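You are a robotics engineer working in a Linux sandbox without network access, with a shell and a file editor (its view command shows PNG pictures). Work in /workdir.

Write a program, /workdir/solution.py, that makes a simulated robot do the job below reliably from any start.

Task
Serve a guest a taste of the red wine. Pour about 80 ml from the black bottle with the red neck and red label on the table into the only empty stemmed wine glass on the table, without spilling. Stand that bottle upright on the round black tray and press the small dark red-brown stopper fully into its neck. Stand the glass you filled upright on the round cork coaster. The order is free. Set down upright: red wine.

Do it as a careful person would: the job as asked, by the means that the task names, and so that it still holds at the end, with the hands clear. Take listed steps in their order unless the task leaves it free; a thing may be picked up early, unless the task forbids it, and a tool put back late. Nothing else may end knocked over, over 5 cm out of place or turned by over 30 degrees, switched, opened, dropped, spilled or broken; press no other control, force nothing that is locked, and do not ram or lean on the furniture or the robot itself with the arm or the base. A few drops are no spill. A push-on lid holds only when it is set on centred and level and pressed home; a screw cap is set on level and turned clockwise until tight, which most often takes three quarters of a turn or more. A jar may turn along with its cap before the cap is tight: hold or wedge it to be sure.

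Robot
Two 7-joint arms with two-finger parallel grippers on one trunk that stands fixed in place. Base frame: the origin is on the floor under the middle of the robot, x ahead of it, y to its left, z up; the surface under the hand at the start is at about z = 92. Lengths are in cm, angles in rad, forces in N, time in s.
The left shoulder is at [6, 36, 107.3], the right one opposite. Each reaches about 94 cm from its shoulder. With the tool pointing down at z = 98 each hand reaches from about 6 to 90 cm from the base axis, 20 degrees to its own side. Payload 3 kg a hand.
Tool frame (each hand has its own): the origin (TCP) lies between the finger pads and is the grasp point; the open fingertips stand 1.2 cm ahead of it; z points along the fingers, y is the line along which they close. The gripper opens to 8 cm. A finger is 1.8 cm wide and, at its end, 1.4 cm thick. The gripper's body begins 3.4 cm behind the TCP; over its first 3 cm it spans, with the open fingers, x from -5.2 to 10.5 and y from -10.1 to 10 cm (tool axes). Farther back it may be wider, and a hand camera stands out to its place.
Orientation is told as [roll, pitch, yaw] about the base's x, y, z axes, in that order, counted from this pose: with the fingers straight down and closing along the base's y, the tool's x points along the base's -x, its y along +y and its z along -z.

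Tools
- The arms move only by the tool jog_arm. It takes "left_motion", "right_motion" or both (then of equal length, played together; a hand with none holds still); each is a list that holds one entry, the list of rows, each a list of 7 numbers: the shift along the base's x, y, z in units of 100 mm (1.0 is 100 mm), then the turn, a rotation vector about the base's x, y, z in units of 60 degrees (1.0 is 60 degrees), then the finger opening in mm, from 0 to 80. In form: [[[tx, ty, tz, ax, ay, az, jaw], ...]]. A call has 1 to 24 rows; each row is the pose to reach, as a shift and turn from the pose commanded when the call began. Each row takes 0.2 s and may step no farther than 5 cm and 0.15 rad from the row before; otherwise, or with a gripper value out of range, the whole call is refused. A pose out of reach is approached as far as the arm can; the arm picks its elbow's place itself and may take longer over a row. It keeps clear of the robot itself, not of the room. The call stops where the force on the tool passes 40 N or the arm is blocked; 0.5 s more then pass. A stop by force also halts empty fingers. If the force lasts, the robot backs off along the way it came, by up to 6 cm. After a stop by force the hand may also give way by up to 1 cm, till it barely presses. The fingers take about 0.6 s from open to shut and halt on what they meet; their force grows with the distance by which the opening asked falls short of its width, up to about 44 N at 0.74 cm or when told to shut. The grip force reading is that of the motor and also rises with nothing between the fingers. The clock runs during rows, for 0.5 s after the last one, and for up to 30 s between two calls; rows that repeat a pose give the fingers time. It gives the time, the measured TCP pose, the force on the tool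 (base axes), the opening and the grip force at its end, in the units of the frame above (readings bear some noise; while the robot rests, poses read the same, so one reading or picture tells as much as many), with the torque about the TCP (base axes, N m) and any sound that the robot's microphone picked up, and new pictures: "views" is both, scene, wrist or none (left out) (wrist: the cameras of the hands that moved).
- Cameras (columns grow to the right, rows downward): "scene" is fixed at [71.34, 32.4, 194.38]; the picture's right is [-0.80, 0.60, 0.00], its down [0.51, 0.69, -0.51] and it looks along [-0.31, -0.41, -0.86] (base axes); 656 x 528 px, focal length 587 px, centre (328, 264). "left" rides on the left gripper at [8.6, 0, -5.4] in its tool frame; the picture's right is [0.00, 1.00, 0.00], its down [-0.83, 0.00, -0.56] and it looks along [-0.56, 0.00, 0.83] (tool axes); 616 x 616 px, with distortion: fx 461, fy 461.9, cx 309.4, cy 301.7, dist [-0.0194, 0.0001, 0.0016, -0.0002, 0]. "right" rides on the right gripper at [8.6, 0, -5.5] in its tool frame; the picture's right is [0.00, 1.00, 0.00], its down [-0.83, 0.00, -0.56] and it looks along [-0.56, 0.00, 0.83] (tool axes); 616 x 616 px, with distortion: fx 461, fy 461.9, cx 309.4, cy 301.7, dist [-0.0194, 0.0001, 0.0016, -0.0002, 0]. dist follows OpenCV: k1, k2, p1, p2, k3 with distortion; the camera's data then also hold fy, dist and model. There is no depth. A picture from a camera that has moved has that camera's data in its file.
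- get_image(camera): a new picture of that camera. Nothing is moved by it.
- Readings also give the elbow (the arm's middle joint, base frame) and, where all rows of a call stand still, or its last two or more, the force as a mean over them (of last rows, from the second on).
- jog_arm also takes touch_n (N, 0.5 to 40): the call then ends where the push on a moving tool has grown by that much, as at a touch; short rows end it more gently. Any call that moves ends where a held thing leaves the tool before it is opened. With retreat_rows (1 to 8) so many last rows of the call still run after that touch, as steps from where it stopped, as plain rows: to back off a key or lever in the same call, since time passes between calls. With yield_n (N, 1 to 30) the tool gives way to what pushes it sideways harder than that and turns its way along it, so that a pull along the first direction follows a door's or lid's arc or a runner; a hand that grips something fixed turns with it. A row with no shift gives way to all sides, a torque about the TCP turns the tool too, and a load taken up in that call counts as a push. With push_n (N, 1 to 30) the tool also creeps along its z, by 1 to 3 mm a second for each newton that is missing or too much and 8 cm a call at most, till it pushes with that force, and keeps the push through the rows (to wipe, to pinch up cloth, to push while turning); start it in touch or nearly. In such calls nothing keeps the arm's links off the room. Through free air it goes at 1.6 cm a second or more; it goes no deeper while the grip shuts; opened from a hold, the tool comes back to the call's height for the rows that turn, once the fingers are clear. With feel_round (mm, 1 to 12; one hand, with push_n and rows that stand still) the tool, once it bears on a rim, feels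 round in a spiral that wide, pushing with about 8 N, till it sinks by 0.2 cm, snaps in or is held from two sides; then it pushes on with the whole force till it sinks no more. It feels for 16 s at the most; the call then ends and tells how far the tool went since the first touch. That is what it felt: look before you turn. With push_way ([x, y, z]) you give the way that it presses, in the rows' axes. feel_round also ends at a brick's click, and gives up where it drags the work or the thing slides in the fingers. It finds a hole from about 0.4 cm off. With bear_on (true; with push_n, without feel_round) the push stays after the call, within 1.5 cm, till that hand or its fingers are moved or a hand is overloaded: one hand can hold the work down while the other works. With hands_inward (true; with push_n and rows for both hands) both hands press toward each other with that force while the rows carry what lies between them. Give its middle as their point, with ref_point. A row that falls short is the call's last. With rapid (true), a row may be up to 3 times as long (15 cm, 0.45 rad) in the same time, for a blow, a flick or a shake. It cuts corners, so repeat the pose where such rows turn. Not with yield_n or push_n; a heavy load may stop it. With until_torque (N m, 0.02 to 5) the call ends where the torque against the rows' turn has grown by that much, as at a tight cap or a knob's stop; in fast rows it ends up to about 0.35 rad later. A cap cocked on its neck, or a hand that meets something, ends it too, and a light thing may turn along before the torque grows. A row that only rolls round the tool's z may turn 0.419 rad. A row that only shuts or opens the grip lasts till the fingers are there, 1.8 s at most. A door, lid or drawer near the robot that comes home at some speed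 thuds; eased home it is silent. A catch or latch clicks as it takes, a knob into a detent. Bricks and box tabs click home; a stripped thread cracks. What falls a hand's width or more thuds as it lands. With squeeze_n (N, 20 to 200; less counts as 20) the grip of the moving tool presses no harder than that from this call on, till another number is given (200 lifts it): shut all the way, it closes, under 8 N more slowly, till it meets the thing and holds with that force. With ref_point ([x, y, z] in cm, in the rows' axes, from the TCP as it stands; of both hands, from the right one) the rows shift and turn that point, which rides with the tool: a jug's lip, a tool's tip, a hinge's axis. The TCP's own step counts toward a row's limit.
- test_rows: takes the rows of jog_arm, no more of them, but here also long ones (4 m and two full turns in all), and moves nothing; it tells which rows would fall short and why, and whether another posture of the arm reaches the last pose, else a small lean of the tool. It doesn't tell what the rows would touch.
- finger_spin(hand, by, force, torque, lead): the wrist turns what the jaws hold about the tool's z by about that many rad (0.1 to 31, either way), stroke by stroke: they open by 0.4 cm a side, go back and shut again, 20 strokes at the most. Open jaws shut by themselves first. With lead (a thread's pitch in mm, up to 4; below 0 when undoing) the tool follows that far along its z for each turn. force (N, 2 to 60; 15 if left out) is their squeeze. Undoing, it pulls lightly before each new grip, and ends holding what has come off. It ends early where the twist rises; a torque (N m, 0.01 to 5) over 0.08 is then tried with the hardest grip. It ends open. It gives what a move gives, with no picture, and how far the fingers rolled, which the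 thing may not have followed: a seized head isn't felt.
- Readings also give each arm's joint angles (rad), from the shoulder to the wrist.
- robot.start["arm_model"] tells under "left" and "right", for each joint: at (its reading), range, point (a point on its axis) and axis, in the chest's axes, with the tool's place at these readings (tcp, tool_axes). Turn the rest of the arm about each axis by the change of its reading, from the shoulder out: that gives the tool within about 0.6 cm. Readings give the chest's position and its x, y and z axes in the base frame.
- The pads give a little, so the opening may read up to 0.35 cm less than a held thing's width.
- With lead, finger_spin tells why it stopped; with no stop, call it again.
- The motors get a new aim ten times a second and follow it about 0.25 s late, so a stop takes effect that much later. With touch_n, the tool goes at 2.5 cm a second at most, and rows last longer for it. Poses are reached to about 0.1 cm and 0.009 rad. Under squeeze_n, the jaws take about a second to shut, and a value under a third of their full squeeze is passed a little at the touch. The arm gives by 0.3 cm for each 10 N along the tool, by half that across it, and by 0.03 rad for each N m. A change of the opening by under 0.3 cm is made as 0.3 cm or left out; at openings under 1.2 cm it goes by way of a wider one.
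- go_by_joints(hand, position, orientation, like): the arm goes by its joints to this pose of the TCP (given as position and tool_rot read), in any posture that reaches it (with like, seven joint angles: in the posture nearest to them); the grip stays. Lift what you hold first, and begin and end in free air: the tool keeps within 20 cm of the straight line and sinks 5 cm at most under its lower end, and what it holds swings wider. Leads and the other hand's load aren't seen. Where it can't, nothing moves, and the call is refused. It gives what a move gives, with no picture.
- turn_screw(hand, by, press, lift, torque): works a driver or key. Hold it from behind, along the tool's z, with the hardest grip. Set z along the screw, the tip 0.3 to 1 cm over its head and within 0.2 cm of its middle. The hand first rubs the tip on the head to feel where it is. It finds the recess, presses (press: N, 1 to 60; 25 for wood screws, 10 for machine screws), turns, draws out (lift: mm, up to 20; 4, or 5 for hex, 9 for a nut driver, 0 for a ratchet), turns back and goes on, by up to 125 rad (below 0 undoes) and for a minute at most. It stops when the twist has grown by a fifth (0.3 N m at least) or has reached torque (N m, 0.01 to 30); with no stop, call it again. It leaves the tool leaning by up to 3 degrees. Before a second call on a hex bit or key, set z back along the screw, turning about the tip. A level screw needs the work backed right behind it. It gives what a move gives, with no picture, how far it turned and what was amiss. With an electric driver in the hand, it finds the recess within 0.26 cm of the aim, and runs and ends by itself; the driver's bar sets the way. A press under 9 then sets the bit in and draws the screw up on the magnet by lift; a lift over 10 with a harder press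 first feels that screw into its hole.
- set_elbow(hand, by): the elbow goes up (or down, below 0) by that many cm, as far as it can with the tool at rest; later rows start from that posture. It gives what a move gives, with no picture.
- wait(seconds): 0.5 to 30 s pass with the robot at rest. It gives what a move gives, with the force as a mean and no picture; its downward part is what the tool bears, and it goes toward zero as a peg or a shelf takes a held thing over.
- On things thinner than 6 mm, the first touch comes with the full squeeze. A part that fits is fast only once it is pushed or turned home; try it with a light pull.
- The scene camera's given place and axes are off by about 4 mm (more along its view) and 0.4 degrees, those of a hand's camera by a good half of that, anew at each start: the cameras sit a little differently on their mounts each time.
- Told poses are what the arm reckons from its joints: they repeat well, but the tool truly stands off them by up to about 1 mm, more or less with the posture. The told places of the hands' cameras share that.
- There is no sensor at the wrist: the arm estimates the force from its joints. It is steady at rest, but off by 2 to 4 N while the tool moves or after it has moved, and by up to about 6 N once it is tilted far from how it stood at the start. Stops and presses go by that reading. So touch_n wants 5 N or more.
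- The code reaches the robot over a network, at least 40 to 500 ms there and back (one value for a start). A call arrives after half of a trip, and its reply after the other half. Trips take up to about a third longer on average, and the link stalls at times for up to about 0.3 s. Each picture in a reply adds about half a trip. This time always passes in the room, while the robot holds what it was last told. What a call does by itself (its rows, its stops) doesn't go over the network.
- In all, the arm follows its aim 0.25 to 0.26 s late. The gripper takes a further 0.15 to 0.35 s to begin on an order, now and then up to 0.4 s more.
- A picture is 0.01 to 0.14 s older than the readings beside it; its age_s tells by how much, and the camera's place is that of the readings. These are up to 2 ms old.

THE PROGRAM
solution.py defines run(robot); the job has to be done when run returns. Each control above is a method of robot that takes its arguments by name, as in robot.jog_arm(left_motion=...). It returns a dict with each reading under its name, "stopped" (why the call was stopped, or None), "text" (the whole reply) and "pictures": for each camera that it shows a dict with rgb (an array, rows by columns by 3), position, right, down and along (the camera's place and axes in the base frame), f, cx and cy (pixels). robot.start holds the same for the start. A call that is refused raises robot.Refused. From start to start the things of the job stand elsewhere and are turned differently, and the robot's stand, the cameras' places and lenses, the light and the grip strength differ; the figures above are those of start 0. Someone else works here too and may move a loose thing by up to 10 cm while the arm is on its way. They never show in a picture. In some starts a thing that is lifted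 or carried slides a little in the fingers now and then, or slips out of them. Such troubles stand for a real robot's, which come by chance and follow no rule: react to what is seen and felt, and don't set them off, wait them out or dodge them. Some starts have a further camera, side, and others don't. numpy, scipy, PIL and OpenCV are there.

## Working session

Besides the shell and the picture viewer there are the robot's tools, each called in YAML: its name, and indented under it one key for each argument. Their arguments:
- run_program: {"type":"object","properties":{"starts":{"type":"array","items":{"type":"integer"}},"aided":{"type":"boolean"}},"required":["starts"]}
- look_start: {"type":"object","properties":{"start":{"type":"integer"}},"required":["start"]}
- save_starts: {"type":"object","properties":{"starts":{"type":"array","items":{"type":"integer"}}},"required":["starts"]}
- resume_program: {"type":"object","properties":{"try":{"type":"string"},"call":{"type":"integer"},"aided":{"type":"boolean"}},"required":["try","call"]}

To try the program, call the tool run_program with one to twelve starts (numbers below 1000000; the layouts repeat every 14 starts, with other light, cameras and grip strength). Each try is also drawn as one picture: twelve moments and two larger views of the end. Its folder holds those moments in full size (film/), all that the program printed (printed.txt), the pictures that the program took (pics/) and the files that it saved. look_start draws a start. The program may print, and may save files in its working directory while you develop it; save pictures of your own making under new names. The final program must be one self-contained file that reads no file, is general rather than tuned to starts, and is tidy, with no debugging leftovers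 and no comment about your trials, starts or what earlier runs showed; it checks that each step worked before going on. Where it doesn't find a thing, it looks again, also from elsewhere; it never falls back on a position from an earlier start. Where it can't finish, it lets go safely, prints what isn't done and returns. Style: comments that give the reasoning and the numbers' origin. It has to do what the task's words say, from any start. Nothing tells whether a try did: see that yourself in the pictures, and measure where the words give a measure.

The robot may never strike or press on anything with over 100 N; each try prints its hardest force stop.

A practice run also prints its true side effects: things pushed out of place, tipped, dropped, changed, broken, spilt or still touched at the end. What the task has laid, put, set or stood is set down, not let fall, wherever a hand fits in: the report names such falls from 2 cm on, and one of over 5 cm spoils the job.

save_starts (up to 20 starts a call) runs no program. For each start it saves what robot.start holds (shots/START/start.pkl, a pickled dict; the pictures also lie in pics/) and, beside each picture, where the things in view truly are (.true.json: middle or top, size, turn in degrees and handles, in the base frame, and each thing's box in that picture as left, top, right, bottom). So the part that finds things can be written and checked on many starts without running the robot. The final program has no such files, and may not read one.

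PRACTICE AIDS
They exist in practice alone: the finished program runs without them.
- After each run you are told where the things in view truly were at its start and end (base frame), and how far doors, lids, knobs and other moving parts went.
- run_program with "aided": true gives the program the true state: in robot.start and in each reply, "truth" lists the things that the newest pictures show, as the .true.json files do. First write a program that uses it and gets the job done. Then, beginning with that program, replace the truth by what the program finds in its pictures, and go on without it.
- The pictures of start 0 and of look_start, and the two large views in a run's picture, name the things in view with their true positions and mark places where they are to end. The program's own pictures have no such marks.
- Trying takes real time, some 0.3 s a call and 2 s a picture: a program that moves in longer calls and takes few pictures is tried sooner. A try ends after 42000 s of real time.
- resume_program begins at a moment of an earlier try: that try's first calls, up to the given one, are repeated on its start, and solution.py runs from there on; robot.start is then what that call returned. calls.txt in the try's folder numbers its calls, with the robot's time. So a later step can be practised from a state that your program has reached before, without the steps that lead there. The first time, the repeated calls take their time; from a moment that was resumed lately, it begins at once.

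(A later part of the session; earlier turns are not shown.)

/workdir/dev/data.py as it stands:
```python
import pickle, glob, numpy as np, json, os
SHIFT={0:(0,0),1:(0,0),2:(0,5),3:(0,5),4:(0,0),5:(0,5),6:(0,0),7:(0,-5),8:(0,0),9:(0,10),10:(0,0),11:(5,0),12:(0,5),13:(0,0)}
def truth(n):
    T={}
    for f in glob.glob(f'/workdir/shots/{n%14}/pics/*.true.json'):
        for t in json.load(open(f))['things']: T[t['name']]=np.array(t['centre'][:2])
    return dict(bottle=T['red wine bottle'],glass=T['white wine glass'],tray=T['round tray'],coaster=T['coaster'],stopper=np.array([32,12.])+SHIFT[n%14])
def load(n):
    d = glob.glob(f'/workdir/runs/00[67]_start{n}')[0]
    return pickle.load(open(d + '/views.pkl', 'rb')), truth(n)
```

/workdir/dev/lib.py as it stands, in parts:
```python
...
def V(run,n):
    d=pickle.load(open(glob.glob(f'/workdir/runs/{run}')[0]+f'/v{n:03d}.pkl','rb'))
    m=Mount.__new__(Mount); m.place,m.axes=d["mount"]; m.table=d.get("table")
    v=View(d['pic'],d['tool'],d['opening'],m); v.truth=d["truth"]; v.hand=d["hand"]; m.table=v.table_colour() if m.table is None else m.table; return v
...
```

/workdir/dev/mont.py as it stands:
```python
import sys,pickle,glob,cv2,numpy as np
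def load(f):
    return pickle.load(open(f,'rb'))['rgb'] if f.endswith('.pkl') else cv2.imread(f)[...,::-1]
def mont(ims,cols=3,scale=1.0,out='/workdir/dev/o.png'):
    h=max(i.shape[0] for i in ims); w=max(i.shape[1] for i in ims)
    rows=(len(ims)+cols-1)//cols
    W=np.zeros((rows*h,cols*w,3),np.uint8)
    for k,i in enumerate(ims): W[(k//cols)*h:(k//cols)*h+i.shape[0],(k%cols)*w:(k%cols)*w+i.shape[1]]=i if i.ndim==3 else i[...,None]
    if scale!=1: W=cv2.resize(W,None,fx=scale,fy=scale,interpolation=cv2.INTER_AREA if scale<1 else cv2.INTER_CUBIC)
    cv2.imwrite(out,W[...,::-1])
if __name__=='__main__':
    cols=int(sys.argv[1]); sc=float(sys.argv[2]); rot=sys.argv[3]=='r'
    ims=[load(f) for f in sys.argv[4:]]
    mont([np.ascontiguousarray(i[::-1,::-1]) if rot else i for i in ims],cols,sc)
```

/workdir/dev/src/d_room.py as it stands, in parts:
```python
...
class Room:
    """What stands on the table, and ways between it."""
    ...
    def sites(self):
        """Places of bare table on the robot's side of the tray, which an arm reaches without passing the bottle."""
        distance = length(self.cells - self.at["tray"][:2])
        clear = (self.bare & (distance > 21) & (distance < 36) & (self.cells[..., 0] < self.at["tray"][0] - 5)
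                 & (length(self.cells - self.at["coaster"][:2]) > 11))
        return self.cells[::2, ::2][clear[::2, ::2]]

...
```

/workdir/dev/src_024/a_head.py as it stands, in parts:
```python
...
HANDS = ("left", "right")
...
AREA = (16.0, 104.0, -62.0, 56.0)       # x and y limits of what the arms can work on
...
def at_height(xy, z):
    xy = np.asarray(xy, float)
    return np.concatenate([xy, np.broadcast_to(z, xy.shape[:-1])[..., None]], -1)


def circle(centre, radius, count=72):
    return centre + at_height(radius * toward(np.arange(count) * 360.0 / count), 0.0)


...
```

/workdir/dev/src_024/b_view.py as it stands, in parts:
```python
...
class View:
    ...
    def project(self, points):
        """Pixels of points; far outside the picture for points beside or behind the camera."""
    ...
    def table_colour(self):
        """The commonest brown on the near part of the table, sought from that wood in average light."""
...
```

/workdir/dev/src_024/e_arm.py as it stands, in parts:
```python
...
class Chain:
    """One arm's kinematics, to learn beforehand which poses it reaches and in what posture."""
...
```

run_program:
  starts: [42,44,47,49,51,53]
  aided: true

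```text
start 42: the program ran to its end; ended at 612 s after 298 calls; force stops 0; side effects: none; picture: runs/026_start42/film.png
truly, at the start (base frame, cm): red wine bottle middle [71.6, -8.0, 108.6], turned -160.0 degrees; white wine glass middle [73.3, 3.6, 102.6], turned -91.0 degrees; round tray middle [50.3, 2.2, 93.2], turned -88.0 degrees; coaster middle [27.5, -27.7, 92.3], turned 16.0 degrees
truly, at the end (base frame, cm): red wine bottle middle [49.9, 2.1, 109.0], turned -148.0 degrees; white wine glass middle [27.7, -27.8, 103.2], turned -106.0 degrees; round tray middle [50.3, 2.2, 93.2], turned -88.0 degrees; coaster middle [27.5, -27.7, 92.3], turned 16.0 degrees
Trouble: the left hand lost its hold.
Trouble: test.
Trouble: the left hand lost its hold.
Not done: pouring 80 ml (the glass holds 0 ml).

start 44: the program ran to its end; ended at 461 s after 248 calls; force stops 0; side effects: none; picture: runs/026_start44/film.png
truly, at the start (base frame, cm): red wine bottle middle [72.9, -25.3, 108.6], turned 119.0 degrees; white wine glass middle [75.1, 23.5, 102.6], turned -114.0 degrees; round tray middle [53.3, 13.0, 93.2], turned -90.0 degrees; coaster middle [31.5, -9.4, 92.3], turned 16.0 degrees
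truly, at the end (base frame, cm): red wine bottle middle [52.9, 13.7, 109.0], turned 173.0 degrees; white wine glass middle [31.8, -9.6, 103.2], turned -135.0 degrees; round tray middle [53.2, 13.0, 93.2], turned -90.0 degrees; coaster middle [31.5, -9.4, 92.3], turned 16.0 degrees; red wine stopper middle [52.9, 13.7, 125.6], turned -38.0 degrees
Trouble: test.
Trouble: test.
Not done: pouring 80 ml (the glass holds 0 ml).

start 47: the program ran to its end; ended at 685 s after 368 calls; force stops 0; side effects: none; picture: runs/026_start47/film.png
truly, at the start (base frame, cm): red wine bottle middle [86.4, -24.0, 108.6], turned 18.0 degrees; white wine glass middle [76.3, 19.1, 102.6], turned -9.0 degrees; round tray middle [53.3, 13.0, 93.2], turned -90.0 degrees; coaster middle [29.8, 5.0, 92.3], turned -130.0 degrees
truly, at the end (base frame, cm): red wine bottle middle [53.4, 13.1, 109.0], turned 58.0 degrees; white wine glass middle [29.7, 5.4, 103.2], turned -3.0 degrees; round tray middle [53.2, 13.0, 93.2], turned -90.0 degrees; coaster middle [29.8, 5.0, 92.3], turned -130.0 degrees
Trouble: test.
Trouble: no hand can bring the stopper to its place.
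Trouble: no hand can bring the stopper to its place.
Trouble: no hand can bring the stopper to its place.
Trouble: no hand can bring the stopper to its place.
Trouble: the glass slid 1.2 cm through the fingers.
Trouble: no hand can bring the stopper to its place.
Trouble: no hand can bring the stopper to its place.
Trouble: the bottle slid 2.1 cm through the fingers.
Not done: pouring 80 ml (the glass holds 0 ml).
Not done: pressing the stopper in.

start 49: the program ran to its end; ended at 537 s after 275 calls; force stops 0; side effects: none; picture: runs/026_start49/film.png
truly, at the start (base frame, cm): red wine bottle middle [86.1, -34.3, 108.6], turned -3.0 degrees; white wine glass middle [63.9, -18.6, 102.6], turned -97.0 degrees; round tray middle [61.6, 7.7, 93.2], turned -92.0 degrees; coaster middle [37.1, -27.6, 92.3], turned -89.0 degrees; red wine stopper middle [32.0, 7.0, 93.7], turned -90.0 degrees
truly, at the end (base frame, cm): red wine bottle middle [61.4, 8.0, 109.0], turned 63.0 degrees; white wine glass middle [37.2, -27.8, 103.2], turned -47.0 degrees; round tray middle [61.6, 7.7, 93.2], turned -92.0 degrees; coaster middle [37.1, -27.6, 92.3], turned -89.0 degrees
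Trouble: the left hand lost its hold.
Trouble: the right hand lost its hold.
Trouble: test.
Trouble: the left hand lost its hold.
Trouble: the left hand lost its hold.
Not done: pouring 80 ml (the glass holds 0 ml).

start 51: the program ran to its end; ended at 921 s after 427 calls; force stops 0; side effects: none; picture: runs/026_start51/film.png
truly, at the start (base frame, cm): red wine bottle middle [85.0, -11.7, 108.6], turned 113.0 degrees; white wine glass middle [77.7, 14.5, 102.6], turned -5.0 degrees; round tray middle [55.3, 20.0, 93.2], turned 94.0 degrees; coaster middle [30.2, 4.6, 92.3], turned -132.0 degrees
truly, at the end (base frame, cm): red wine bottle middle [54.7, 20.3, 109.0], turned 133.0 degrees; white wine glass middle [30.3, 4.5, 103.2], turned 53.0 degrees; round tray middle [55.3, 20.0, 93.2], turned 94.0 degrees; coaster middle [30.2, 4.6, 92.3], turned -132.0 degrees
Trouble: test.
Trouble: the left jaws shut to 3.98 cm, not to 3.45 cm.
Trouble: the stopper isn't to be seen under the hand.
Trouble: the stopper isn't to be seen under the hand.
Trouble: the stopper isn't to be seen under the hand.
Trouble: the stopper isn't to be seen under the hand.
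Trouble: the stopper isn't to be seen under the hand.
Trouble: the bottle slid 2.1 cm through the fingers.
Not done: pouring 80 ml (the glass holds 0 ml).
Not done: pressing the stopper in.

start 53: the program ran to its end; ended at 603 s after 272 calls; force stops 0; side effects: none; picture: runs/026_start53/film.png
truly, at the start (base frame, cm): red wine bottle middle [74.7, -23.2, 108.6], turned 151.0 degrees; white wine glass middle [81.2, 1.8, 102.6], turned -96.0 degrees; round tray middle [57.8, 10.2, 93.2], turned -103.0 degrees; coaster middle [32.0, -33.2, 92.3], turned 31.0 degrees
truly, at the end (base frame, cm): red wine bottle middle [57.8, 9.4, 109.0], turned 179.0 degrees; white wine glass middle [31.6, -33.2, 103.2], turned -109.0 degrees; round tray middle [57.8, 10.2, 93.2], turned -104.0 degrees; coaster middle [32.0, -33.2, 92.3], turned 31.0 degrees
Trouble: test.
Trouble: the left hand lost its hold.
Trouble: the left hand lost its hold.
Trouble: the bottle slid 2.3 cm through the fingers.
Not done: pouring 80 ml (the glass holds 0 ml).
```

```bash
cd /workdir/runs/026_start47; ls | head -5; grep -n "KNOCK\|TROUBLE\|STEP\|rest\|stopper" log.txt | cut -c1-220 | head -80
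```

```text
calls.txt
film
film.png
log.txt
pics
1:STEP survey 0.0 wall 18:27:59
10:   v006 stopper [31.92 16.84 92.  ] score 0.200 
13:STEP serve 19.5 wall 18:29:19
61:   v024 rest [32.18 16.82 92.    0.    0.  ] score 0.654  true [32. 17. 92.  0.]
63:   v025 stopper [32.08 17.05 92.  ] score 0.362  err [0.08 0.05 0.  ] 0.0
65:   v026 stopper [32.05 17.07 92.  ] score 0.334  err [0.05 0.07 0.  ] 0.0
67:   v027 stopper [32.   17.04 92.  ] score 0.259  err [0.   0.04 0.  ] 0.0
75:KNOCKED
76:STEP let_go 174.5 wall 18:35:54
81:   v029 rest [41.36 16.62 92.4   0.    0.  ] score 0.690  true [32.  17.1 98.   0. ]
126:STEP let_go 270.1 wall 18:38:56
129:STEP survey 274.9 wall 18:39:01
139:   v051 stopper [41.18 16.66 92.4 ] score 0.092  err [-0.52  0.16  0.8 ] 39.0
142:STEP stopper 295.2 wall 18:39:38
144:   v052 rest [41.35 16.63 92.4   0.    0.  ] score 0.617  true [41.7 16.5 91.6 39. ]
166:TROUBLE no hand can bring the stopper to its place
167:STEP let_go 354.0 wall 18:41:02
170:STEP survey 361.4 wall 18:41:08
179:   v065 stopper [41.09 16.64 92.4 ] score 0.093  err [-0.61  0.14  0.8 ] 39.0
184:STEP stopper 391.2 wall 18:41:55
186:   v067 rest [41.34 16.73 92.4   0.    0.  ] score 0.739  true [41.7 16.5 91.6 39. ]
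187:TROUBLE no hand can bring the stopper to its place
188:STEP let_go 394.9 wall 18:42:05
191:STEP survey 402.5 wall 18:42:11
200:   v072 stopper [40.59 16.86 92.4 ] score 0.057 NOT FOUND err [-1.11  0.36  0.8 ] 39.0
202:   v073 stopper [40.99 16.73 92.  ] score 0.305  err [-0.71  0.23  0.4 ] 39.0
207:STEP stopper 438.9 wall 18:43:07
209:   v075 rest [41.33 16.62 92.4   0.    0.  ] score 0.582  true [41.7 16.5 91.6 39. ]
210:TROUBLE no hand can bring the stopper to its place
211:STEP let_go 442.5 wall 18:43:16
214:STEP survey 450.0 wall 18:43:22
223:   v080 stopper [41.15 16.66 92.4 ] score 0.099  err [-0.55  0.16  0.8 ] 39.0
226:STEP stopper 465.8 wall 18:43:55
228:   v081 rest [41.36 16.65 92.4   0.    0.  ] score 0.661  true [41.7 16.5 91.6 39. ]
239:TROUBLE the glass slid 1.2 cm through the fingers
240:STEP let_go 505.8 wall 18:44:43
246:STEP stopper 516.0 wall 18:44:56
248:   v086 rest [41.3 16.7 92.4  0.   0. ] score 0.791  true [41.7 16.5 91.6 39. ]
249:TROUBLE no hand can bring the stopper to its place
250:STEP let_go 520.2 wall 18:45:08
253:STEP survey 527.7 wall 18:45:15
262:   v091 stopper [40.88 16.74 92.  ] score 0.080 NOT FOUND err [-0.82  0.24  0.4 ] 39.0
264:   v092 stopper [40.89 16.72 92.  ] score 0.299  err [-0.81  0.22  0.4 ] 39.0
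269:STEP stopper 561.7 wall 18:46:05
271:   v094 rest [41.38 16.63 92.4   0.    0.  ] score 0.607  true [41.7 16.5 91.6 39. ]
272:TROUBLE no hand can bring the stopper to its place
273:STEP let_go 565.5 wall 18:46:17
276:STEP survey 574.1 wall 18:46:24
289:STEP deliver 604.1 wall 18:47:07
301:TROUBLE the bottle slid 2.1 cm through the fingers
302:STEP let_go 629.6 wall 18:47:42
309:STEP deliver 641.0 wall 18:47:55
```

```bash
cd /workdir/runs/026_start51; grep -n "KNOCK\|TROUBLE\|STEP\|rest\|stopper" log.txt | cut -c1-220 | head -90; cat ../../dev/lib.py
```

```text
1:STEP survey 0.0 wall 18:28:28
10:   v006 stopper [31.98 22.06 92.  ] score 0.188 
13:STEP serve 21.1 wall 18:29:41
60:   v024 rest [31.83 22.05 92.    0.    0.  ] score 0.716  true [32. 22. 92.  0.]
62:   v025 stopper [31.76 21.82 92.  ] score 0.362  err [-0.24 -0.18  0.  ] 0.0
64:   v026 stopper [31.97 21.99 92.  ] score 0.368  err [-0.03 -0.01  0.  ] 0.0
66:   v027 stopper [32.09 22.   92.  ] score 0.285  err [ 0.09 -0.    0.  ] 0.0
74:KNOCKED
75:STEP let_go 182.7 wall 18:36:26
80:   v029 rest [46.89 23.86 92.4  90.   20.  ] score 0.775  true [32.  22.1 97.9  0. ]
129:   v047 rest [47.09 23.91 92.4  90.   20.  ] score 0.778  true [46.3 23.5 92.1 90. ]
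133:STEP let_go 317.5 wall 18:40:14
137:STEP survey 323.6 wall 18:40:20
146:   v052 stopper [46.15 24.33 92.4 ] score 0.056 NOT FOUND err [-0.15  0.83  0.3 ] 90.0
148:   v053 stopper [45.8  24.89 92.4 ] score 0.056 NOT FOUND err [-0.5   1.39  0.3 ] 90.0
149:   v053 rest [46.88 23.98 92.4  90.   20.  ] score 0.764  true [46.3 23.5 92.1 90. ]
152:STEP stopper 349.7 wall 18:41:04
153:   v054 rest [46.88 23.94 92.4  90.   20.  ] score 0.696  true [46.3 23.5 92.1 90. ]
179:   v064 rest [47.14 24.01 92.4  90.   20.  ] score 0.850  true [46.2 23.6 92.  90. ]
188:   v065 rest [ 47.55  45.94  92.    90.   280.  ] score 0.737  true [47.5 46.7 92.  90. ]
191:   v066 rest [ 47.67  45.84  92.    90.   280.  ] score 0.690  true [47.5 46.7 92.  90. ]
200:   v067 rest [46.6  52.23 92.   90.   60.  ] score 0.453  true [46.5 51.4 91.8 90. ]
203:   v068 rest [ 46.62  52.2   92.    90.   140.  ] score 0.123 NOT FOUND true [46.5 51.4 91.8 90. ]
205:   v068 rest [ 46.62  52.2   92.    90.   140.  ] score 0.123 NOT FOUND true [46.5 51.4 91.8 90. ]
207:   v069 stopper [46.6  51.58 92.  ] score 0.066 NOT FOUND err [0.1  0.18 0.2 ] 90.0
208:TROUBLE the stopper isn't to be seen under the hand
209:STEP let_go 522.8 wall 18:44:44
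212:STEP survey 525.8 wall 18:44:47
221:   v074 stopper [90.48  4.25 92.  ] score 0.016 NOT FOUND err [ 43.98 -47.15   0.2 ] 90.0
223:   v075 stopper [45.35 51.99 92.  ] score 0.090  err [-1.15  0.59  0.2 ] 90.0
226:STEP stopper 554.8 wall 18:45:32
227:   v076 rest [46.8  52.09 92.   90.   60.  ] score 0.659  true [46.5 51.4 91.8 90. ]
230:   v077 rest [ 46.6   52.17  92.    90.   140.  ] score 0.127 NOT FOUND true [46.5 51.4 91.8 90. ]
232:   v077 rest [ 46.6   52.17  92.    90.   140.  ] score 0.127 NOT FOUND true [46.5 51.4 91.8 90. ]
234:   v078 stopper [46.63 51.65 92.  ] score 0.064 NOT FOUND err [0.13 0.25 0.2 ] 90.0
235:TROUBLE the stopper isn't to be seen under the hand
236:STEP let_go 584.1 wall 18:46:08
239:STEP survey 587.3 wall 18:46:10
248:   v083 stopper [47.62 51.33 92.  ] score 0.018 NOT FOUND err [ 1.12 -0.07  0.2 ] 90.0
250:   v084 stopper [45.37 52.04 92.  ] score 0.087  err [-1.13  0.64  0.2 ] 90.0
255:STEP stopper 627.9 wall 18:47:10
257:   v086 rest [46.81 52.09 92.   90.   60.  ] score 0.701  true [46.5 51.4 91.8 90. ]
260:   v087 rest [ 46.59  52.22  92.    90.   130.  ] score 0.141 NOT FOUND true [46.5 51.4 91.8 90. ]
262:   v087 rest [ 46.59  52.22  92.    90.   130.  ] score 0.141 NOT FOUND true [46.5 51.4 91.8 90. ]
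264:   v088 stopper [46.77 51.37 92.  ] score 0.060 NOT FOUND err [ 0.27 -0.03  0.2 ] 90.0
265:TROUBLE the stopper isn't to be seen under the hand
266:STEP let_go 657.4 wall 18:47:45
269:STEP survey 660.4 wall 18:47:48
278:   v093 stopper [47.38 51.4  92.  ] score 0.016 NOT FOUND err [0.88 0.   0.2 ] 90.0
280:   v094 stopper [45.34 52.01 92.  ] score 0.080 NOT FOUND err [-1.16  0.61  0.2 ] 90.0
281:   v094 rest [47.07 52.5  92.   90.   50.  ] score 0.563  true [46.5 51.4 91.8 90. ]
284:STEP stopper 690.0 wall 18:48:33
285:   v095 rest [46.8 52.1 92.  90.  60. ] score 0.591  true [46.5 51.4 91.8 90. ]
288:   v096 rest [ 46.59  52.2   92.    90.   130.  ] score 0.143 NOT FOUND true [46.5 51.4 91.8 90. ]
290:   v096 rest [ 46.59  52.2   92.    90.   130.  ] score 0.143 NOT FOUND true [46.5 51.4 91.8 90. ]
292:   v097 stopper [46.55 51.63 92.  ] score 0.073 NOT FOUND err [0.05 0.23 0.2 ] 90.0
293:TROUBLE the stopper isn't to be seen under the hand
294:STEP let_go 721.5 wall 18:49:11
297:STEP survey 724.6 wall 18:49:13
306:   v102 stopper [53.23 18.72 92.4 ] score 0.013 NOT FOUND err [  6.73 -32.68   0.6 ] 90.0
308:   v103 stopper [45.26 52.01 92.  ] score 0.093  err [-1.24  0.61  0.2 ] 90.0
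313:STEP stopper 766.1 wall 18:50:10
315:   v105 rest [46.79 52.09 92.   90.   60.  ] score 0.718  true [46.5 51.4 91.8 90. ]
318:   v106 rest [ 46.61  52.22  92.    90.   130.  ] score 0.143 NOT FOUND true [46.5 51.4 91.8 90. ]
320:   v106 rest [ 46.61  52.22  92.    90.   130.  ] score 0.143 NOT FOUND true [46.5 51.4 91.8 90. ]
322:   v107 stopper [46.87 51.56 92.  ] score 0.064 NOT FOUND err [0.37 0.16 0.2 ] 90.0
323:TROUBLE the stopper isn't to be seen under the hand
324:STEP let_go 796.1 wall 18:50:45
327:STEP survey 799.1 wall 18:50:47
340:STEP deliver 834.5 wall 18:51:33
352:TROUBLE the bottle slid 2.1 cm through the fingers
353:STEP let_go 861.5 wall 18:52:16
360:STEP deliver 873.6 wall 18:52:30
import glob
for f in sorted(glob.glob('/workdir/dev/src/[a-y]_*.py')): exec(compile(open(f).read(),f,'exec'))
import data, pickle
np.set_printoptions(precision=2,suppress=True,linewidth=200)
from mont import mont
def V(run,n):
    d=pickle.load(open(glob.glob(f'/workdir/runs/{run}')[0]+f'/v{n:03d}.pkl','rb'))
    m=Mount.__new__(Mount); m.place,m.axes=d["mount"]; m.table=d.get("table")
    v=View(d['pic'],d['tool'],d['opening'],m); v.truth=d["truth"]; v.hand=d["hand"]; m.table=v.table_colour() if m.table is None else m.table; return v
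def draw(v,parts,foot,col=(0,255,0),im=None,step=3):
    im=v.rgb.copy() if im is None else im
    for part in parts:
        for u in v.project(outline(v,part,np.array(foot,float))[0])[::step]: cv2.circle(im,(int(round(u[0])),int(round(u[1]))),1,col,-1)
    return im
def views_of(n):
    D,T=data.load(n); M={}; W=[]
    for d in D:
        M.setdefault(d['cam'],Mount(d,d['tool']))
        v=View(d,d['tool'],d['width'],M[d['cam']]); v.cam=d['cam']; W.append(v)
    for h in HANDS: M[h].calibrate([w for w in W if w.cam==h])
    return W,{k:at_height(v,92.) for k,v in T.items()}
```

```bash
cd /workdir/dev; cat mont.py; cat > t64.py <<'EOF'
from lib import *
ims=[]
def crop(v,p,r=70):
    u=v.project(np.array(p,float)).astype(int); im=np.pad(v.rgb,((r,r),(r,r),(0,0)))
    u=np.clip(u,0,615)
    return cv2.resize(im[u[1]:u[1]+2*r,u[0]:u[0]+2*r],(400,400),interpolation=cv2.INTER_CUBIC)
for n in (29,52,67): ims.append(crop(V('026_start47',n),[41.5,16.6,93.5],50))
for n in (67,68,69): ims.append(crop(V('026_start51',n),[46.5,51.6,93.5],110))
cv2.imwrite('o.png',np.vstack([np.hstack(ims[:3]),np.hstack(ims[3:])])[...,::-1])
EOF
python3 t64.py; sed -n 126,135p ../runs/026_start51/log.txt | cut -c1-200; sed -n 176,208p ../runs/026_start51/log.txt | cut -c1-200
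```

```text
import sys,pickle,glob,cv2,numpy as np
def load(f):
    return pickle.load(open(f,'rb'))['rgb'] if f.endswith('.pkl') else cv2.imread(f)[...,::-1]
def mont(ims,cols=3,scale=1.0,out='/workdir/dev/o.png'):
    h=max(i.shape[0] for i in ims); w=max(i.shape[1] for i in ims)
    rows=(len(ims)+cols-1)//cols
    W=np.zeros((rows*h,cols*w,3),np.uint8)
    for k,i in enumerate(ims): W[(k//cols)*h:(k//cols)*h+i.shape[0],(k%cols)*w:(k%cols)*w+i.shape[1]]=i if i.ndim==3 else i[...,None]
    if scale!=1: W=cv2.resize(W,None,fx=scale,fy=scale,interpolation=cv2.INTER_AREA if scale<1 else cv2.INTER_CUBIC)
    cv2.imwrite(out,W[...,::-1])
if __name__=='__main__':
    cols=int(sys.argv[1]); sc=float(sys.argv[2]); rot=sys.argv[3]=='r'
    ims=[load(f) for f in sys.argv[4:]]
    mont([np.ascontiguousarray(i[::-1,::-1]) if rot else i for i in ims],cols,sc)
 296.8 swing2 r ok [ 24.77 -71.32 138.   -62.    60.   180.  ] q[-1.  -0.7 -0.1  2.1 -0.1  1.2 -3.1] like[-1.  -0.7 -0.   2.1 -0.   1.2 -3.1]
 300.8 swing2 l ok [ 46.35  23.67 138.4  -25.87  75.   180.  ] q[ 0.4 -0.5 -0.1  1.8  0.   1.5 -3.3] like[ 0.3 -0.5 -0.   1.8  0.   1.5 -3.3]
 305.0 jog_ l [ 46.37  23.66 106.23] q[ 0.4 -0.5 -0.1  2.7  0.   0.7 -3.3] F[-2.  0.  1.] w7.99    
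   v047 rest [47.09 23.91 92.4  90.   20.  ] score 0.778  true [46.3 23.5 92.1 90. ]
 313.4 jog_ l [46.57 23.73 94.17] q[ 0.4 -0.2 -0.1  2.8  0.   0.3 -3.3] F[-0.  0.  1.] w5.59 {'touch_n': 7}   
 315.7 jog_ l [46.57 23.74 94.18] q[ 0.4 -0.2 -0.1  2.8  0.   0.3 -3.3] F[-1.  0.  1.] w3.98 {'squeeze_n': 200}   
 317.5 jog_ l [46.57 23.73 94.18] q[ 0.4 -0.2 -0.1  2.8  0.   0.3 -3.3] F[-1.  0.  1.] w7.99    
STEP let_go 317.5 wall 18:40:14
 318.7 jog_ r [ 24.75 -71.31 137.98] q[-1.  -0.7 -0.1  2.1 -0.1  1.2 -3.1] F[-0.  2.  0.] w7.99    
 319.9 jog_ l [46.57 23.73 94.18] q[ 0.4 -0.2 -0.1  2.8  0.   0.3 -3.3] F[-1.  0.  1.] w7.99    
   v063 glass [30.09  4.45 92.6 ] score 0.069  err [-0.21 -0.05  0.  ] 0.0
 408.1 swing2 l ok [ 46.36  23.75 138.4    0.    90.    23.76] q[ 0.3 -0.3  0.   1.6  0.   1.9 -0.1] like[ 0.3 -0.3  0.   1.6  0.   1.9 -0.1]
 412.3 jog_ l [ 46.35  23.73 106.2 ] q[ 0.3 -0.4  0.   2.5  0.   1.  -0.1] F[-1.  0. -0.] w7.99    
   v064 rest [47.14 24.01 92.4  90.   20.  ] score 0.850  true [46.2 23.6 92.  90. ]
 420.6 jog_ l [46.61 23.8  94.15] q[ 0.3 -0.2  0.   2.6 -0.   0.7 -0.1] F[-2. -1. -0.] w5.59 {'touch_n': 7}   
 422.6 jog_ l [46.61 23.8  94.17] q[ 0.3 -0.2  0.   2.6 -0.   0.7 -0.1] F[-2. -1. -0.] w3.36 {'squeeze_n': 200}   
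 428.0 jog_ l [ 46.4   23.72 138.35] q[ 0.3 -0.3  0.   1.6  0.   1.9 -0.1] F[-2.  1. -1.] w3.36    
 432.0 swing2 l ok [ 48.   46.  138.    0.   90.  121.6] q[-0.2 -0.3 -0.   1.5 -0.   1.9 -2.3] like[-0.3 -0.3  0.   1.5  0.   1.9 -2.4]
 437.0 jog_ l [48.09 46.03 96.48] q[-0.2 -0.2 -0.   2.6 -0.   0.7 -2.4] F[-2.  0. -0.] w3.36    
 440.1 jog_ l [47.98 46.02 93.78] q[-0.2 -0.1 -0.   2.6 -0.   0.7 -2.3] F[-2.  1.  0.] w3.36 {'touch_n': 5} stopped in row 11 (left hand): the force on the tool changed by as much as was asked; the co
 443.1 jog_ l [47.96 46.01 93.78] q[-0.2 -0.1 -0.   2.6 -0.   0.7 -2.3] F[-2.  1.  1.] w7.99    
 446.9 jog_ l [ 47.99  45.96 137.92] q[-0.2 -0.3 -0.   1.5 -0.   1.9 -2.3] F[-2.  1. -0.] w7.99    
   v065 rest [ 47.55  45.94  92.    90.   280.  ] score 0.737  true [47.5 46.7 92.  90. ]
 457.1 swing2 l ok [ 47.55  45.94 138.     0.    90.   260.  ] q[-0.4 -0.3  0.1  1.6  0.   1.9  1.5] like[-0.3 -0.3  0.1  1.6  0.   1.9  1.5]
 461.3 jog_ l [ 47.57  45.92 105.74] q[-0.3 -0.3  0.1  2.5  0.   1.   1.5] F[-0.  0. -0.] w7.99    
   v066 rest [ 47.67  45.84  92.    90.   280.  ] score 0.690  true [47.5 46.7 92.  90. ]
 469.8 jog_ l [47.69 45.83 93.81] q[-0.3 -0.1  0.1  2.6  0.   0.7  1.5] F[-2. -0.  1.] w5.5 {'touch_n': 7}   
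 471.6 jog_ l [47.69 45.83 93.81] q[-0.3 -0.1  0.1  2.6  0.   0.7  1.5] F[-2. -0.  1.] w3.1 {'squeeze_n': 200}   
 477.0 jog_ l [ 47.5   45.92 138.01] q[-0.3 -0.3  0.1  1.6  0.   1.9  1.5] F[-2.  0. -1.] w3.1    
 482.9 swing2 l ok [ 46.    50.   138.    64.29  31.   180.  ] q[-0.  -0.7 -0.   2.2 -1.   1.2 -1.9] like[-0.  -0.7 -0.   2.2 -1.   1.2 -1.9]
 487.9 jog_ l [46.01 49.97 96.56] q[-0.2 -0.2  0.   2.8 -1.7  0.8 -0.7] F[-3.  1.  1.] w3.1    
 490.5 jog_ l [46.04 50.01 94.85] q[-0.2 -0.2  0.   2.8 -1.7  0.8 -0.7] F[-2.  1.  0.] w3.07 {'touch_n': 5} stopped in row 8 (left hand): the force on the tool changed by as much as was asked; the com
 493.6 jog_ l [46.   50.02 94.84] q[-0.2 -0.2  0.   2.8 -1.7  0.8 -0.6] F[-2.  0.  0.] w7.99    
 497.4 jog_ l [ 46.06  49.95 137.99] q[-0.  -0.7  0.   2.2 -1.   1.2 -1.9] F[-1. -0. -0.] w7.99    
   v067 rest [46.6  52.23 92.   90.   60.  ] score 0.453  true [46.5 51.4 91.8 90. ]
 504.5 swing2 l ok [  46.6    52.23  138.   -120.     68.    360.  ] q[-0.4  0.  -0.1  1.2  0.2  2.2 -2.5] like[-0.4  0.  -0.1  1.2  0.2  2.2 -2.5]
 508.7 jog_ l [ 46.68  52.2  105.8 ] q[-0.4 -0.1 -0.1  2.2  0.2  1.4 -2.6] F[-1.  1. -1.] w7.99    
   v068 rest [ 46.62  52.2   92.    90.   140.  ] score 0.123 NOT FOUND true [46.5 51.4 91.8 90. ]
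 513.9 jog_ l [ 46.51  52.16 137.94] q[-0.4 -0.  -0.1  1.2  0.2  2.2 -2.5] F[-2. -1. -1.] w7.99    
   v068 rest [ 46.62  52.2   92.    90.   140.  ] score 0.123 NOT FOUND true [46.5 51.4 91.8 90. ]
 521.5 swing2 l ok [ 46.6   52.23 138.     0.    90.   323.21] q[-0.4 -0.2  0.   1.5  0.   1.9  0.3] like[-0.4 -0.2  0.   1.5  0.   1.9  0.3]
   v069 stopper [46.6  51.58 92.  ] score 0.066 NOT FOUND err [0.1  0.18 0.2 ] 90.0
TROUBLE the stopper isn't to be seen under the hand
```

View /workdir/dev/o.png

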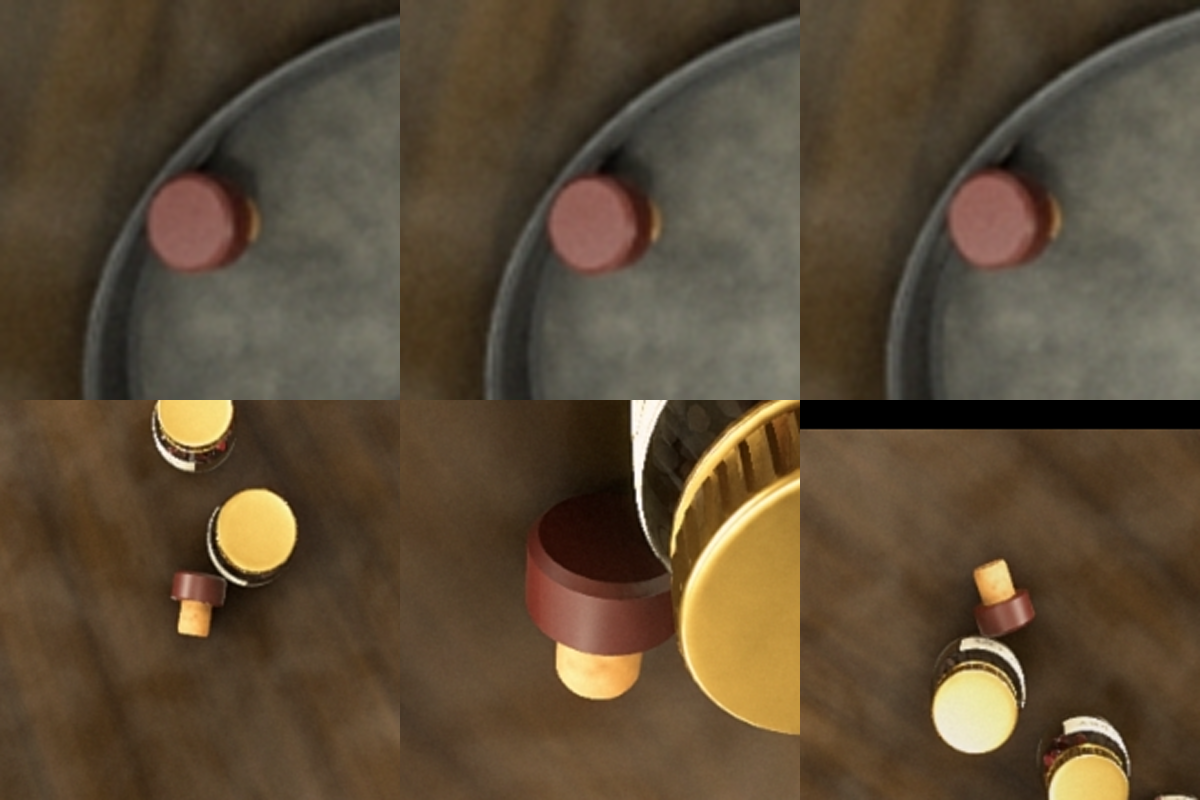

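```bash
cd /workdir/dev; cat t53.py; cat t63.py; for s in 42 44 49 53; do echo == $s; grep -n "KNOCK\|TROUBLE\|STEP\|rest\|pushed\|proud\|sag" ../runs/026_start$s/log.txt | cut -c1-150; done
```

```text
import glob,re
for d in sorted(glob.glob('/workdir/runs/01[4-9]_*')+glob.glob('/workdir/runs/02*')):
    try: L=open(d+'/log.txt').read().split('\n')
    except: continue
    out=[];grips=0;last=None
    for i,l in enumerate(L):
        m=re.match(r'\s*([\d.]+) (jog_|wait) ([lr]) \[\s*([-\d.]+)\s+([-\d.]+)\s+([-\d.]+)\s*\].* w([\d.]+)',l)
        if m:
            t,p,w=float(m[1]),[float(m[k]) for k in (4,5,6)],float(m[7])
            if 'squeeze_n' in l and w>1:
                last=(t,p,w); name='glass' if w>7 and p[2]>110 else 'body' if w>7 else 'neck' if p[2]>110 else 'stop'; out.append(name[0])
        if l.startswith('TROUBLE') and ('lost' in l or 'slid' in l) and last:
            out[-1]=f"[{name} {'out' if 'lost' in l else 'slid'} dt{t-last[0]:.1f} dz{p[2]-last[1][2]:.1f} dxy{((p[0]-last[1][0])**2+(p[1]-last[1][1])**2)**.5:.0f}]"
    print(d.split('/')[-1],' '.join(out))
from lib import *
import time,types,sys
s=pickle.load(open('../shots/0/start.pkl','rb'))
from multiprocessing import Pool
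def one(n):
    run=f"024_start{n}"
    W=[V(run,k) for k in range(7)]; T={k:at_height(v,92.) for k,v in data.truth(n).items()}
    for h in HANDS:
        t=np.median([w.table_colour() for w in W if w.hand==h],0)
        for w in W:
            if w.hand==h: w.mount.table=t
    j=Job.__new__(Job); j.at=T; j.floor=92.; j.failed=[]; j.arms=types.SimpleNamespace(chains={h:Chain(s,h) for h in HANDS})
    j.room=Room(W,T,92.,{h:j.arms.chains[h].shoulder for h in HANDS})
    rng=np.random.default_rng(n); home=T['stopper']; out=[]
    for k in range(14):
        T['bottle']=T['tray']+[-1,-6,.4]; T['glass']=T['tray']+[1,7.6,.4]
        kind=k%4
        p=home+[*rng.normal(0,3,2),0] if kind==0 else T['tray']+at_height(11.1*toward(rng.uniform(0,360)),.4) if kind==1 else T['tray']+at_height(16*toward(rng.uniform(90,270)),0.) if kind==2 else T['tray']+at_height(rng.uniform(16,24)*toward(rng.uniform(0,360)),0.)
        if kind==1: T['glass']=T['coaster']; T['bottle']=T['tray']+at_height(7*toward(bearing(T['tray']-p)),.4)
        T['stopper']=p; tilt=rng.choice([67,67,67,90,180]); hd=int(rng.integers(36)*10)
        if k==0 and n==42: T['stopper']=p=np.array([34.58,12.79,92]); tilt,hd=67,20
        t=time.process_time()
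        try: h,w,o=j.plan_tipping(tilt,hd); r=f'{h} turned {(w[-1][3]-hd)%360:.0f} dip {w[-1][4]:.0f}>{o[-1][4]:.0f} at {o[-1][:2]} c{j.room.crowding(h,"stopper",w[-1][None])[0]:.0f}'
        except Trouble as e: r='NONE'
        out.append(f'{n} k{kind} {(p-T["tray"])[:2].round()} {tilt} {hd} {r} {time.process_time()-t:.1f}s')
    return '\n'.join(out)
with Pool(2) as p:
    for r in p.imap(one,[42,44,47,49,51,53]): print(r)
== 42
1:STEP survey 0.0 wall 18:28:00
13:STEP serve 21.1 wall 18:29:28
24:   v011 sag [-0.1] score 0.698 
26:   v012 sag [0.04] score 0.663 
47:TROUBLE the left hand lost its hold
48:STEP let_go 126.0 wall 18:32:17
52:STEP serve 131.8 wall 18:32:24
63:   v022 sag [-0.24] score 0.292 
65:   v023 sag [-0.31] score 0.282 
77:   v027 rest [31.98 11.96 92.    0.    0.  ] score 0.787  true [32. 12. 92.  0.]
87:   v031 sag [-0.03] score 0.590 
91:KNOCKED
92:STEP let_go 224.9 wall 18:36:09
97:   v032 rest [ 42.39   5.16  92.4   90.   320.  ] score 0.652  true [31.9 12.  97.9  1. ]
109:   v037 sag [-0.24] score 0.230 
112:   v038 sag [0.46] score 0.340 
133:   v046 sag [0.11] score 0.640 
134:   v047 sag [0.11] score 0.639 
149:   v051 rest [ 42.35   5.31  92.4   90.   310.  ] score 0.771  true [41.8  6.  91.8 90. ]
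158:   v052 rest [ 29.66   0.24  92.    67.   350.  ] score 0.676  true [28.9  0.3 90.7 67. ]
161:   v053 rest [ 29.66   0.15  92.    67.   350.  ] score 0.648  true [28.9  0.3 90.7 67. ]
170:   v054 rest [27.59  0.19 92.    0.    0.  ] score 0.854  true [27.7  0.1 92.   0. ]
180:   v058 sag [0.04] score 0.329 
182:STEP let_go 469.6 wall 18:42:20
186:STEP stopper 476.4 wall 18:42:27
188:   v059 rest [31.08 -0.65 92.    0.    0.  ] score 0.631  true [27.6  0.1 98.   0. ]
198:   v063 sag [-0.03] score 0.662 
211:   v065 sag [-0.03] score 0.575 
212:   v065 pushed [20.    1.11  1.66] score 0.000 
215:   v066 sag [-0.31] score 0.583 
216:   v066 pushed [30.    0.83  1.66] score 1.000 
222:   v066 proud [0.04] score 0.000 
226:STEP deliver 555.2 wall 18:44:19
237:   v071 sag [-0.03] score 0.561 
238:   v072 sag [-0.03] score 0.563 
== 44
1:STEP survey 0.0 wall 18:28:02
13:STEP serve 18.9 wall 18:29:26
23:   v010 sag [-0.17] score 0.401 
25:   v011 sag [-0.17] score 0.364 
45:   v019 sag [-0.1] score 0.649 
47:   v020 sag [0.04] score 0.594 
60:   v024 rest [31.94 17.09 92.    0.    0.  ] score 0.656  true [32. 17. 92.  0.]
70:   v028 sag [-0.17] score 0.645 
74:KNOCKED
75:STEP let_go 163.7 wall 18:35:36
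80:   v029 rest [ 34.16  19.43  92.    67.   340.  ] score 0.697  true [32.  17.  98.1  1. ]
83:   v030 rest [ 34.21  19.49  92.    67.   340.  ] score 0.776  true [33.5 19.8 90.9 67. ]
92:   v031 rest [33.99  4.12 92.    0.    0.  ] score 0.899  true [34.   4.1 92.   0. ]
102:   v035 sag [0.04] score 0.456 
106:KNOCKED
107:STEP let_go 249.9 wall 18:39:22
111:STEP stopper 255.3 wall 18:39:35
113:   v036 rest [ 34.59   0.25  92.    67.   340.  ] score 0.622  true [33.9  4.1 98.   0. ]
116:   v037 rest [ 34.49   0.23  92.    67.   340.  ] score 0.650  true [33.7  0.5 90.7 67. ]
125:   v038 rest [33.96  1.99 92.    0.    0.  ] score 0.914  true [33.9  2.  92.   0. ]
135:   v042 sag [-0.03] score 0.514 
148:   v044 sag [-0.17] score 0.493 
149:   v044 pushed [20.    1.09  1.54] score 0.000 
152:   v045 sag [-0.17] score 0.562 
153:   v045 pushed [30.    0.99  1.64] score 1.000 
159:   v045 proud [0.01] score 0.000 
163:STEP deliver 363.1 wall 18:44:23
175:   v050 sag [-0.45] score 0.223 
177:   v051 sag [-0.38] score 0.339 
198:   v059 sag [-0.03] score 0.477 
199:   v060 sag [-0.03] score 0.477 
== 49
1:STEP survey 0.0 wall 18:27:59
13:STEP serve 19.6 wall 18:29:17
24:TROUBLE the left hand lost its hold
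25:STEP let_go 65.2 wall 18:30:26
29:STEP serve 70.4 wall 18:30:32
40:   v013 sag [-0.45] score 0.298 
42:   v014 sag [-0.24] score 0.284 
63:TROUBLE the right hand lost its hold
64:STEP let_go 144.2 wall 18:33:31
69:STEP serve 150.1 wall 18:33:46
79:   v026 sag [-0.03] score 0.612 
81:   v027 sag [-0.03] score 0.653 
94:   v031 rest [31.92  7.1  92.    0.    0.  ] score 0.692  true [32.  7. 92.  0.]
104:   v035 sag [-0.03] score 0.383 
108:KNOCKED
109:STEP let_go 233.6 wall 18:37:57
114:   v036 rest [ 34.13   6.78  92.    67.   140.  ] score 0.674  true [32.  7. 98.  0.]
117:   v037 rest [ 34.33   6.7   92.    67.   150.  ] score 0.709  true [35.   6.2 90.7 67. ]
121:STEP let_go 264.2 wall 18:39:12
125:STEP stopper 270.4 wall 18:39:26
127:   v038 rest [ 30.86   8.93  92.   180.     0.  ] score 0.672  true [35.   6.2 90.7 67. ]
131:   v039 rest [ 31.1    8.82  92.   180.     0.  ] score 0.690  true [35.   6.2 90.7 67. ]
142:   v040 rest [27.76 11.99 92.   67.   20.  ] score 0.753  true [27.1 11.7 90.8 67. ]
146:   v041 rest [27.88 12.1  92.   67.   20.  ] score 0.713  true [27.1 11.7 90.8 67. ]
152:TROUBLE the left hand lost its hold
153:STEP let_go 364.8 wall 18:43:21
157:STEP stopper 371.4 wall 18:43:38
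159:   v042 rest [30.14  2.37 92.    0.    0.  ] score 0.703  true [27.1 11.7 90.8 67. ]
169:   v046 sag [-0.03] score 0.410 
178:   v048 sag [-0.17] score 0.518 
179:   v048 pushed [20.    1.46  1.17] score 0.000 
182:   v049 sag [-0.1] score 0.547 
183:   v049 pushed [30.    0.99  1.71] score 1.000 
189:   v049 proud [-0.03] score 0.000 
193:STEP deliver 435.2 wall 18:46:30
203:   v053 sag [-0.31] score 0.284 
205:   v054 sag [0.74] score 0.397 
227:   v062 sag [0.18] score 0.556 
228:   v063 sag [0.18] score 0.552 
== 53
1:STEP survey 0.0 wall 18:28:33
13:STEP serve 21.6 wall 18:29:44
24:   v010 sag [0.18] score 0.433 
26:   v011 sag [-0.24] score 0.336 
47:   v019 sag [-0.17] score 0.610 
49:   v020 sag [-0.24] score 0.625 
62:   v024 rest [36.96 11.41 92.    0.    0.  ] score 0.714  true [37. 12. 92.  0.]
72:   v028 sag [-0.03] score 0.449 
76:KNOCKED
77:STEP let_go 194.1 wall 18:36:30
82:   v029 rest [ 40.93  11.17  92.    67.   330.  ] score 0.652  true [36.9 12.1 97.9  0. ]
85:   v030 rest [ 41.02  11.84  92.    67.   320.  ] score 0.821  true [40.2 12.3 90.7 67. ]
94:   v031 rest [ 35.54   6.27  92.    67.   160.  ] score 0.383  true [36.7  5.8 90.7 67. ]
97:   v032 rest [ 36.18   6.07  92.    67.   160.  ] score 0.816  true [36.7  5.8 90.7 67. ]
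101:STEP let_go 276.7 wall 18:39:59
105:STEP stopper 283.6 wall 18:40:14
107:   v033 rest [ 36.01   5.42  92.    90.   160.  ] score 0.713  true [36.7  5.8 90.7 67. ]
110:   v034 rest [ 36.23   6.    92.    90.   160.  ] score 0.805  true [36.9  5.7 91.4 90. ]
116:TROUBLE the left hand lost its hold
117:STEP let_go 324.4 wall 18:41:57
121:STEP stopper 330.8 wall 18:42:12
123:   v035 rest [ 33.    3.7  92.   67.  170. ] score 0.658  true [36.9  5.7 91.4 90. ]
126:   v036 rest [ 33.44   4.21  92.    67.   180.  ] score 0.781  true [34.   4.2 90.7 67. ]
135:   v037 rest [33.43  2.16 92.    0.    0.  ] score 0.774  true [34.  2. 92.  0.]
145:   v041 sag [-0.17] score 0.401 
154:   v043 sag [-0.03] score 0.436 
155:   v043 pushed [20.    1.05  1.72] score 1.000 
161:   v043 proud [-0.05] score 0.000 
165:STEP deliver 448.1 wall 18:47:20
175:   v047 sag [0.04] score 0.269 
178:   v048 sag [-0.17] score 0.295 
200:   v056 sag [2.28] score 0.468 
201:TROUBLE the bottle slid 2.3 cm through the fingers
202:STEP let_go 539.0 wall 18:49:45
209:STEP deliver 552.0 wall 18:49:58
219:   v061 sag [0.04] score 0.540 
220:   v062 sag [0.04] score 0.537 
```

```bash
cd /workdir/dev; python3 t53.py | grep "\["
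```

```text
017_start0 n [glass out dt1.7 dz4.5 dxy0] [glass out dt1.9 dz4.4 dxy0] g b [stop out dt4.1 dz15.6 dxy0] s g
018_start14 [neck slid dt2.2 dz4.8 dxy0] n [glass out dt2.0 dz4.4 dxy0] g b [stop out dt4.2 dz8.4 dxy0]
018_start21 g n b [stop out dt1.4 dz3.3 dxy0] [stop out dt2.0 dz4.5 dxy0] [stop out dt1.6 dz4.0 dxy0] [stop out dt7.5 dz37.1 dxy3] s g n
018_start22 g n b s g [neck slid dt1.5 dz2.0 dxy0] g [neck slid dt1.8 dz2.2 dxy0] [neck slid dt1.6 dz2.4 dxy0]
018_start25 g n b s g [neck slid dt1.6 dz2.0 dxy0] n
018_start26 g n b s g [neck slid dt1.6 dz2.1 dxy0] n
018_start4 g n b [stop out dt2.2 dz4.4 dxy0] s g n
020_start10 [neck slid dt2.2 dz4.4 dxy0] n [glass out dt4.6 dz4.5 dxy7]
020_start7 g n s [stop out dt1.2 dz2.5 dxy0] [stop out dt22.9 dz32.7 dxy18]
021_start28 n [glass out dt1.9 dz4.2 dxy0] g b s g n
021_start36 g [neck slid dt1.9 dz4.5 dxy0] n b s g n
021_start40 g n b [stop out dt1.8 dz4.4 dxy0] s g n
021_start41 [glass out dt1.9 dz3.6 dxy0] g n b [stop out dt2.1 dz4.3 dxy0] s g n
023_start0 n g b s [glass out dt1.9 dz4.1 dxy0] g n
023_start10 [neck slid dt2.3 dz4.2 dxy0] n g b [stop out dt1.9 dz4.2 dxy0] s g n
023_start13 g [neck slid dt2.7 dz4.4 dxy0] [neck slid dt2.2 dz4.4 dxy0] n b s g n
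023_start6 g n b [stop out dt3.9 dz9.3 dxy0] s [glass out dt1.8 dz3.9 dxy0] g n
024_start42 [neck slid dt3.1 dz4.6 dxy0] n g b [stop out dt8.0 dz37.1 dxy0] s s s [stop out dt31.5 dz32.4 dxy21] g [neck slid dt1.6 dz1.8 dxy0] n [neck slid dt1.6 dz2.5 dxy0] n
024_start43 [glass out dt1.6 dz4.0 dxy0] g n b s g n
024_start45 g [neck slid dt1.9 dz4.5 dxy0] n b s g n
024_start47 g n b [stop out dt4.0 dz10.0 dxy0] s s s [glass out dt1.8 dz3.8 dxy0] [glass out dt1.8 dz4.0 dxy0] g n
024_start50 g [neck slid dt2.3 dz4.5 dxy0] n b s g [neck slid dt1.5 dz1.8 dxy0] n
024_start53 g [neck slid dt2.2 dz4.5 dxy0] n b s g n
026_start42 n [glass out dt2.3 dz4.4 dxy0] g s g n s s s s n
026_start47 g n s g n g [glass slid dt2.4 dz3.9 dxy0] [neck slid dt2.2 dz2.0 dxy0] n
026_start49 [glass out dt1.7 dz3.0 dxy0] g [neck out dt2.8 dz5.0 dxy0] n s s s [stop out dt12.6 dz2.7 dxy11] s g n
026_start51 g n s g n s g s s [neck slid dt1.6 dz2.6 dxy0] n
026_start53 g n s s s [stop out dt14.0 dz13.3 dxy2] s s g [neck slid dt1.7 dz2.2 dxy0] n
```

```bash
cd /workdir/dev; cat ed.py; cp -r src src_026; cat > t65.py <<'EOF'
from lib import *
import types
s=pickle.load(open('../shots/0/start.pkl','rb'))
ims=[]
for n in range(42,54):
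    run=f"024_start{n}"
    W=[V(run,k) for k in range(7)]; T={k:at_height(v,92.) for k,v in data.truth(n).items()}
    for h in HANDS:
        t=np.median([w.table_colour() for w in W if w.hand==h],0)
        for w in W:
            if w.hand==h: w.mount.table=t
    ch={h:Chain(s,h) for h in HANDS}
    room=Room(W,T,92.,{h:ch[h].shoulder for h in HANDS})
    im=np.zeros((*room.bare.shape,3),np.uint8); im[room.bare]=(120,120,120); im[room.distance[:,:,4]<.5]=(255,0,0)
    for x,y in room.sites(): im[int(x-AREA[0]),int(y-AREA[2])]=(0,255,0)
    im=cv2.resize(im,None,fx=3,fy=3,interpolation=cv2.INTER_NEAREST)
    for k,r in dict(tray=14.5,coaster=5,stopper=1.6).items(): cv2.circle(im,(int(3*(T[k][1]-AREA[2])),int(3*(T[k][0]-AREA[0]))),int(3*r),(0,200,255))
    ims.append(np.pad(im[::-1,::-1],((2,2),(2,2),(0,0)),constant_values=255)); print(n,len(room.sites()))
mont(ims,4)
EOF
python3 t65.py
```

```text
def sub(f,a,b,n=1):
    f='/workdir/dev/src/'+f
    s=open(f).read(); assert s.count(a)>=1,(f,a); open(f,'w').write(s.replace(a,b) if n==0 else s.replace(a,b,n))
def cut(f,a,b,new):
    f='/workdir/dev/src/'+f
    s=open(f).read(); i=s.index(a); j=s.index(b,i) if b else len(s); open(f,'w').write(s[:i]+new+s[j:])
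42 165
43 227
44 158
45 230
46 217
47 188
48 175
49 232
50 201
51 167
52 172
53 246
```

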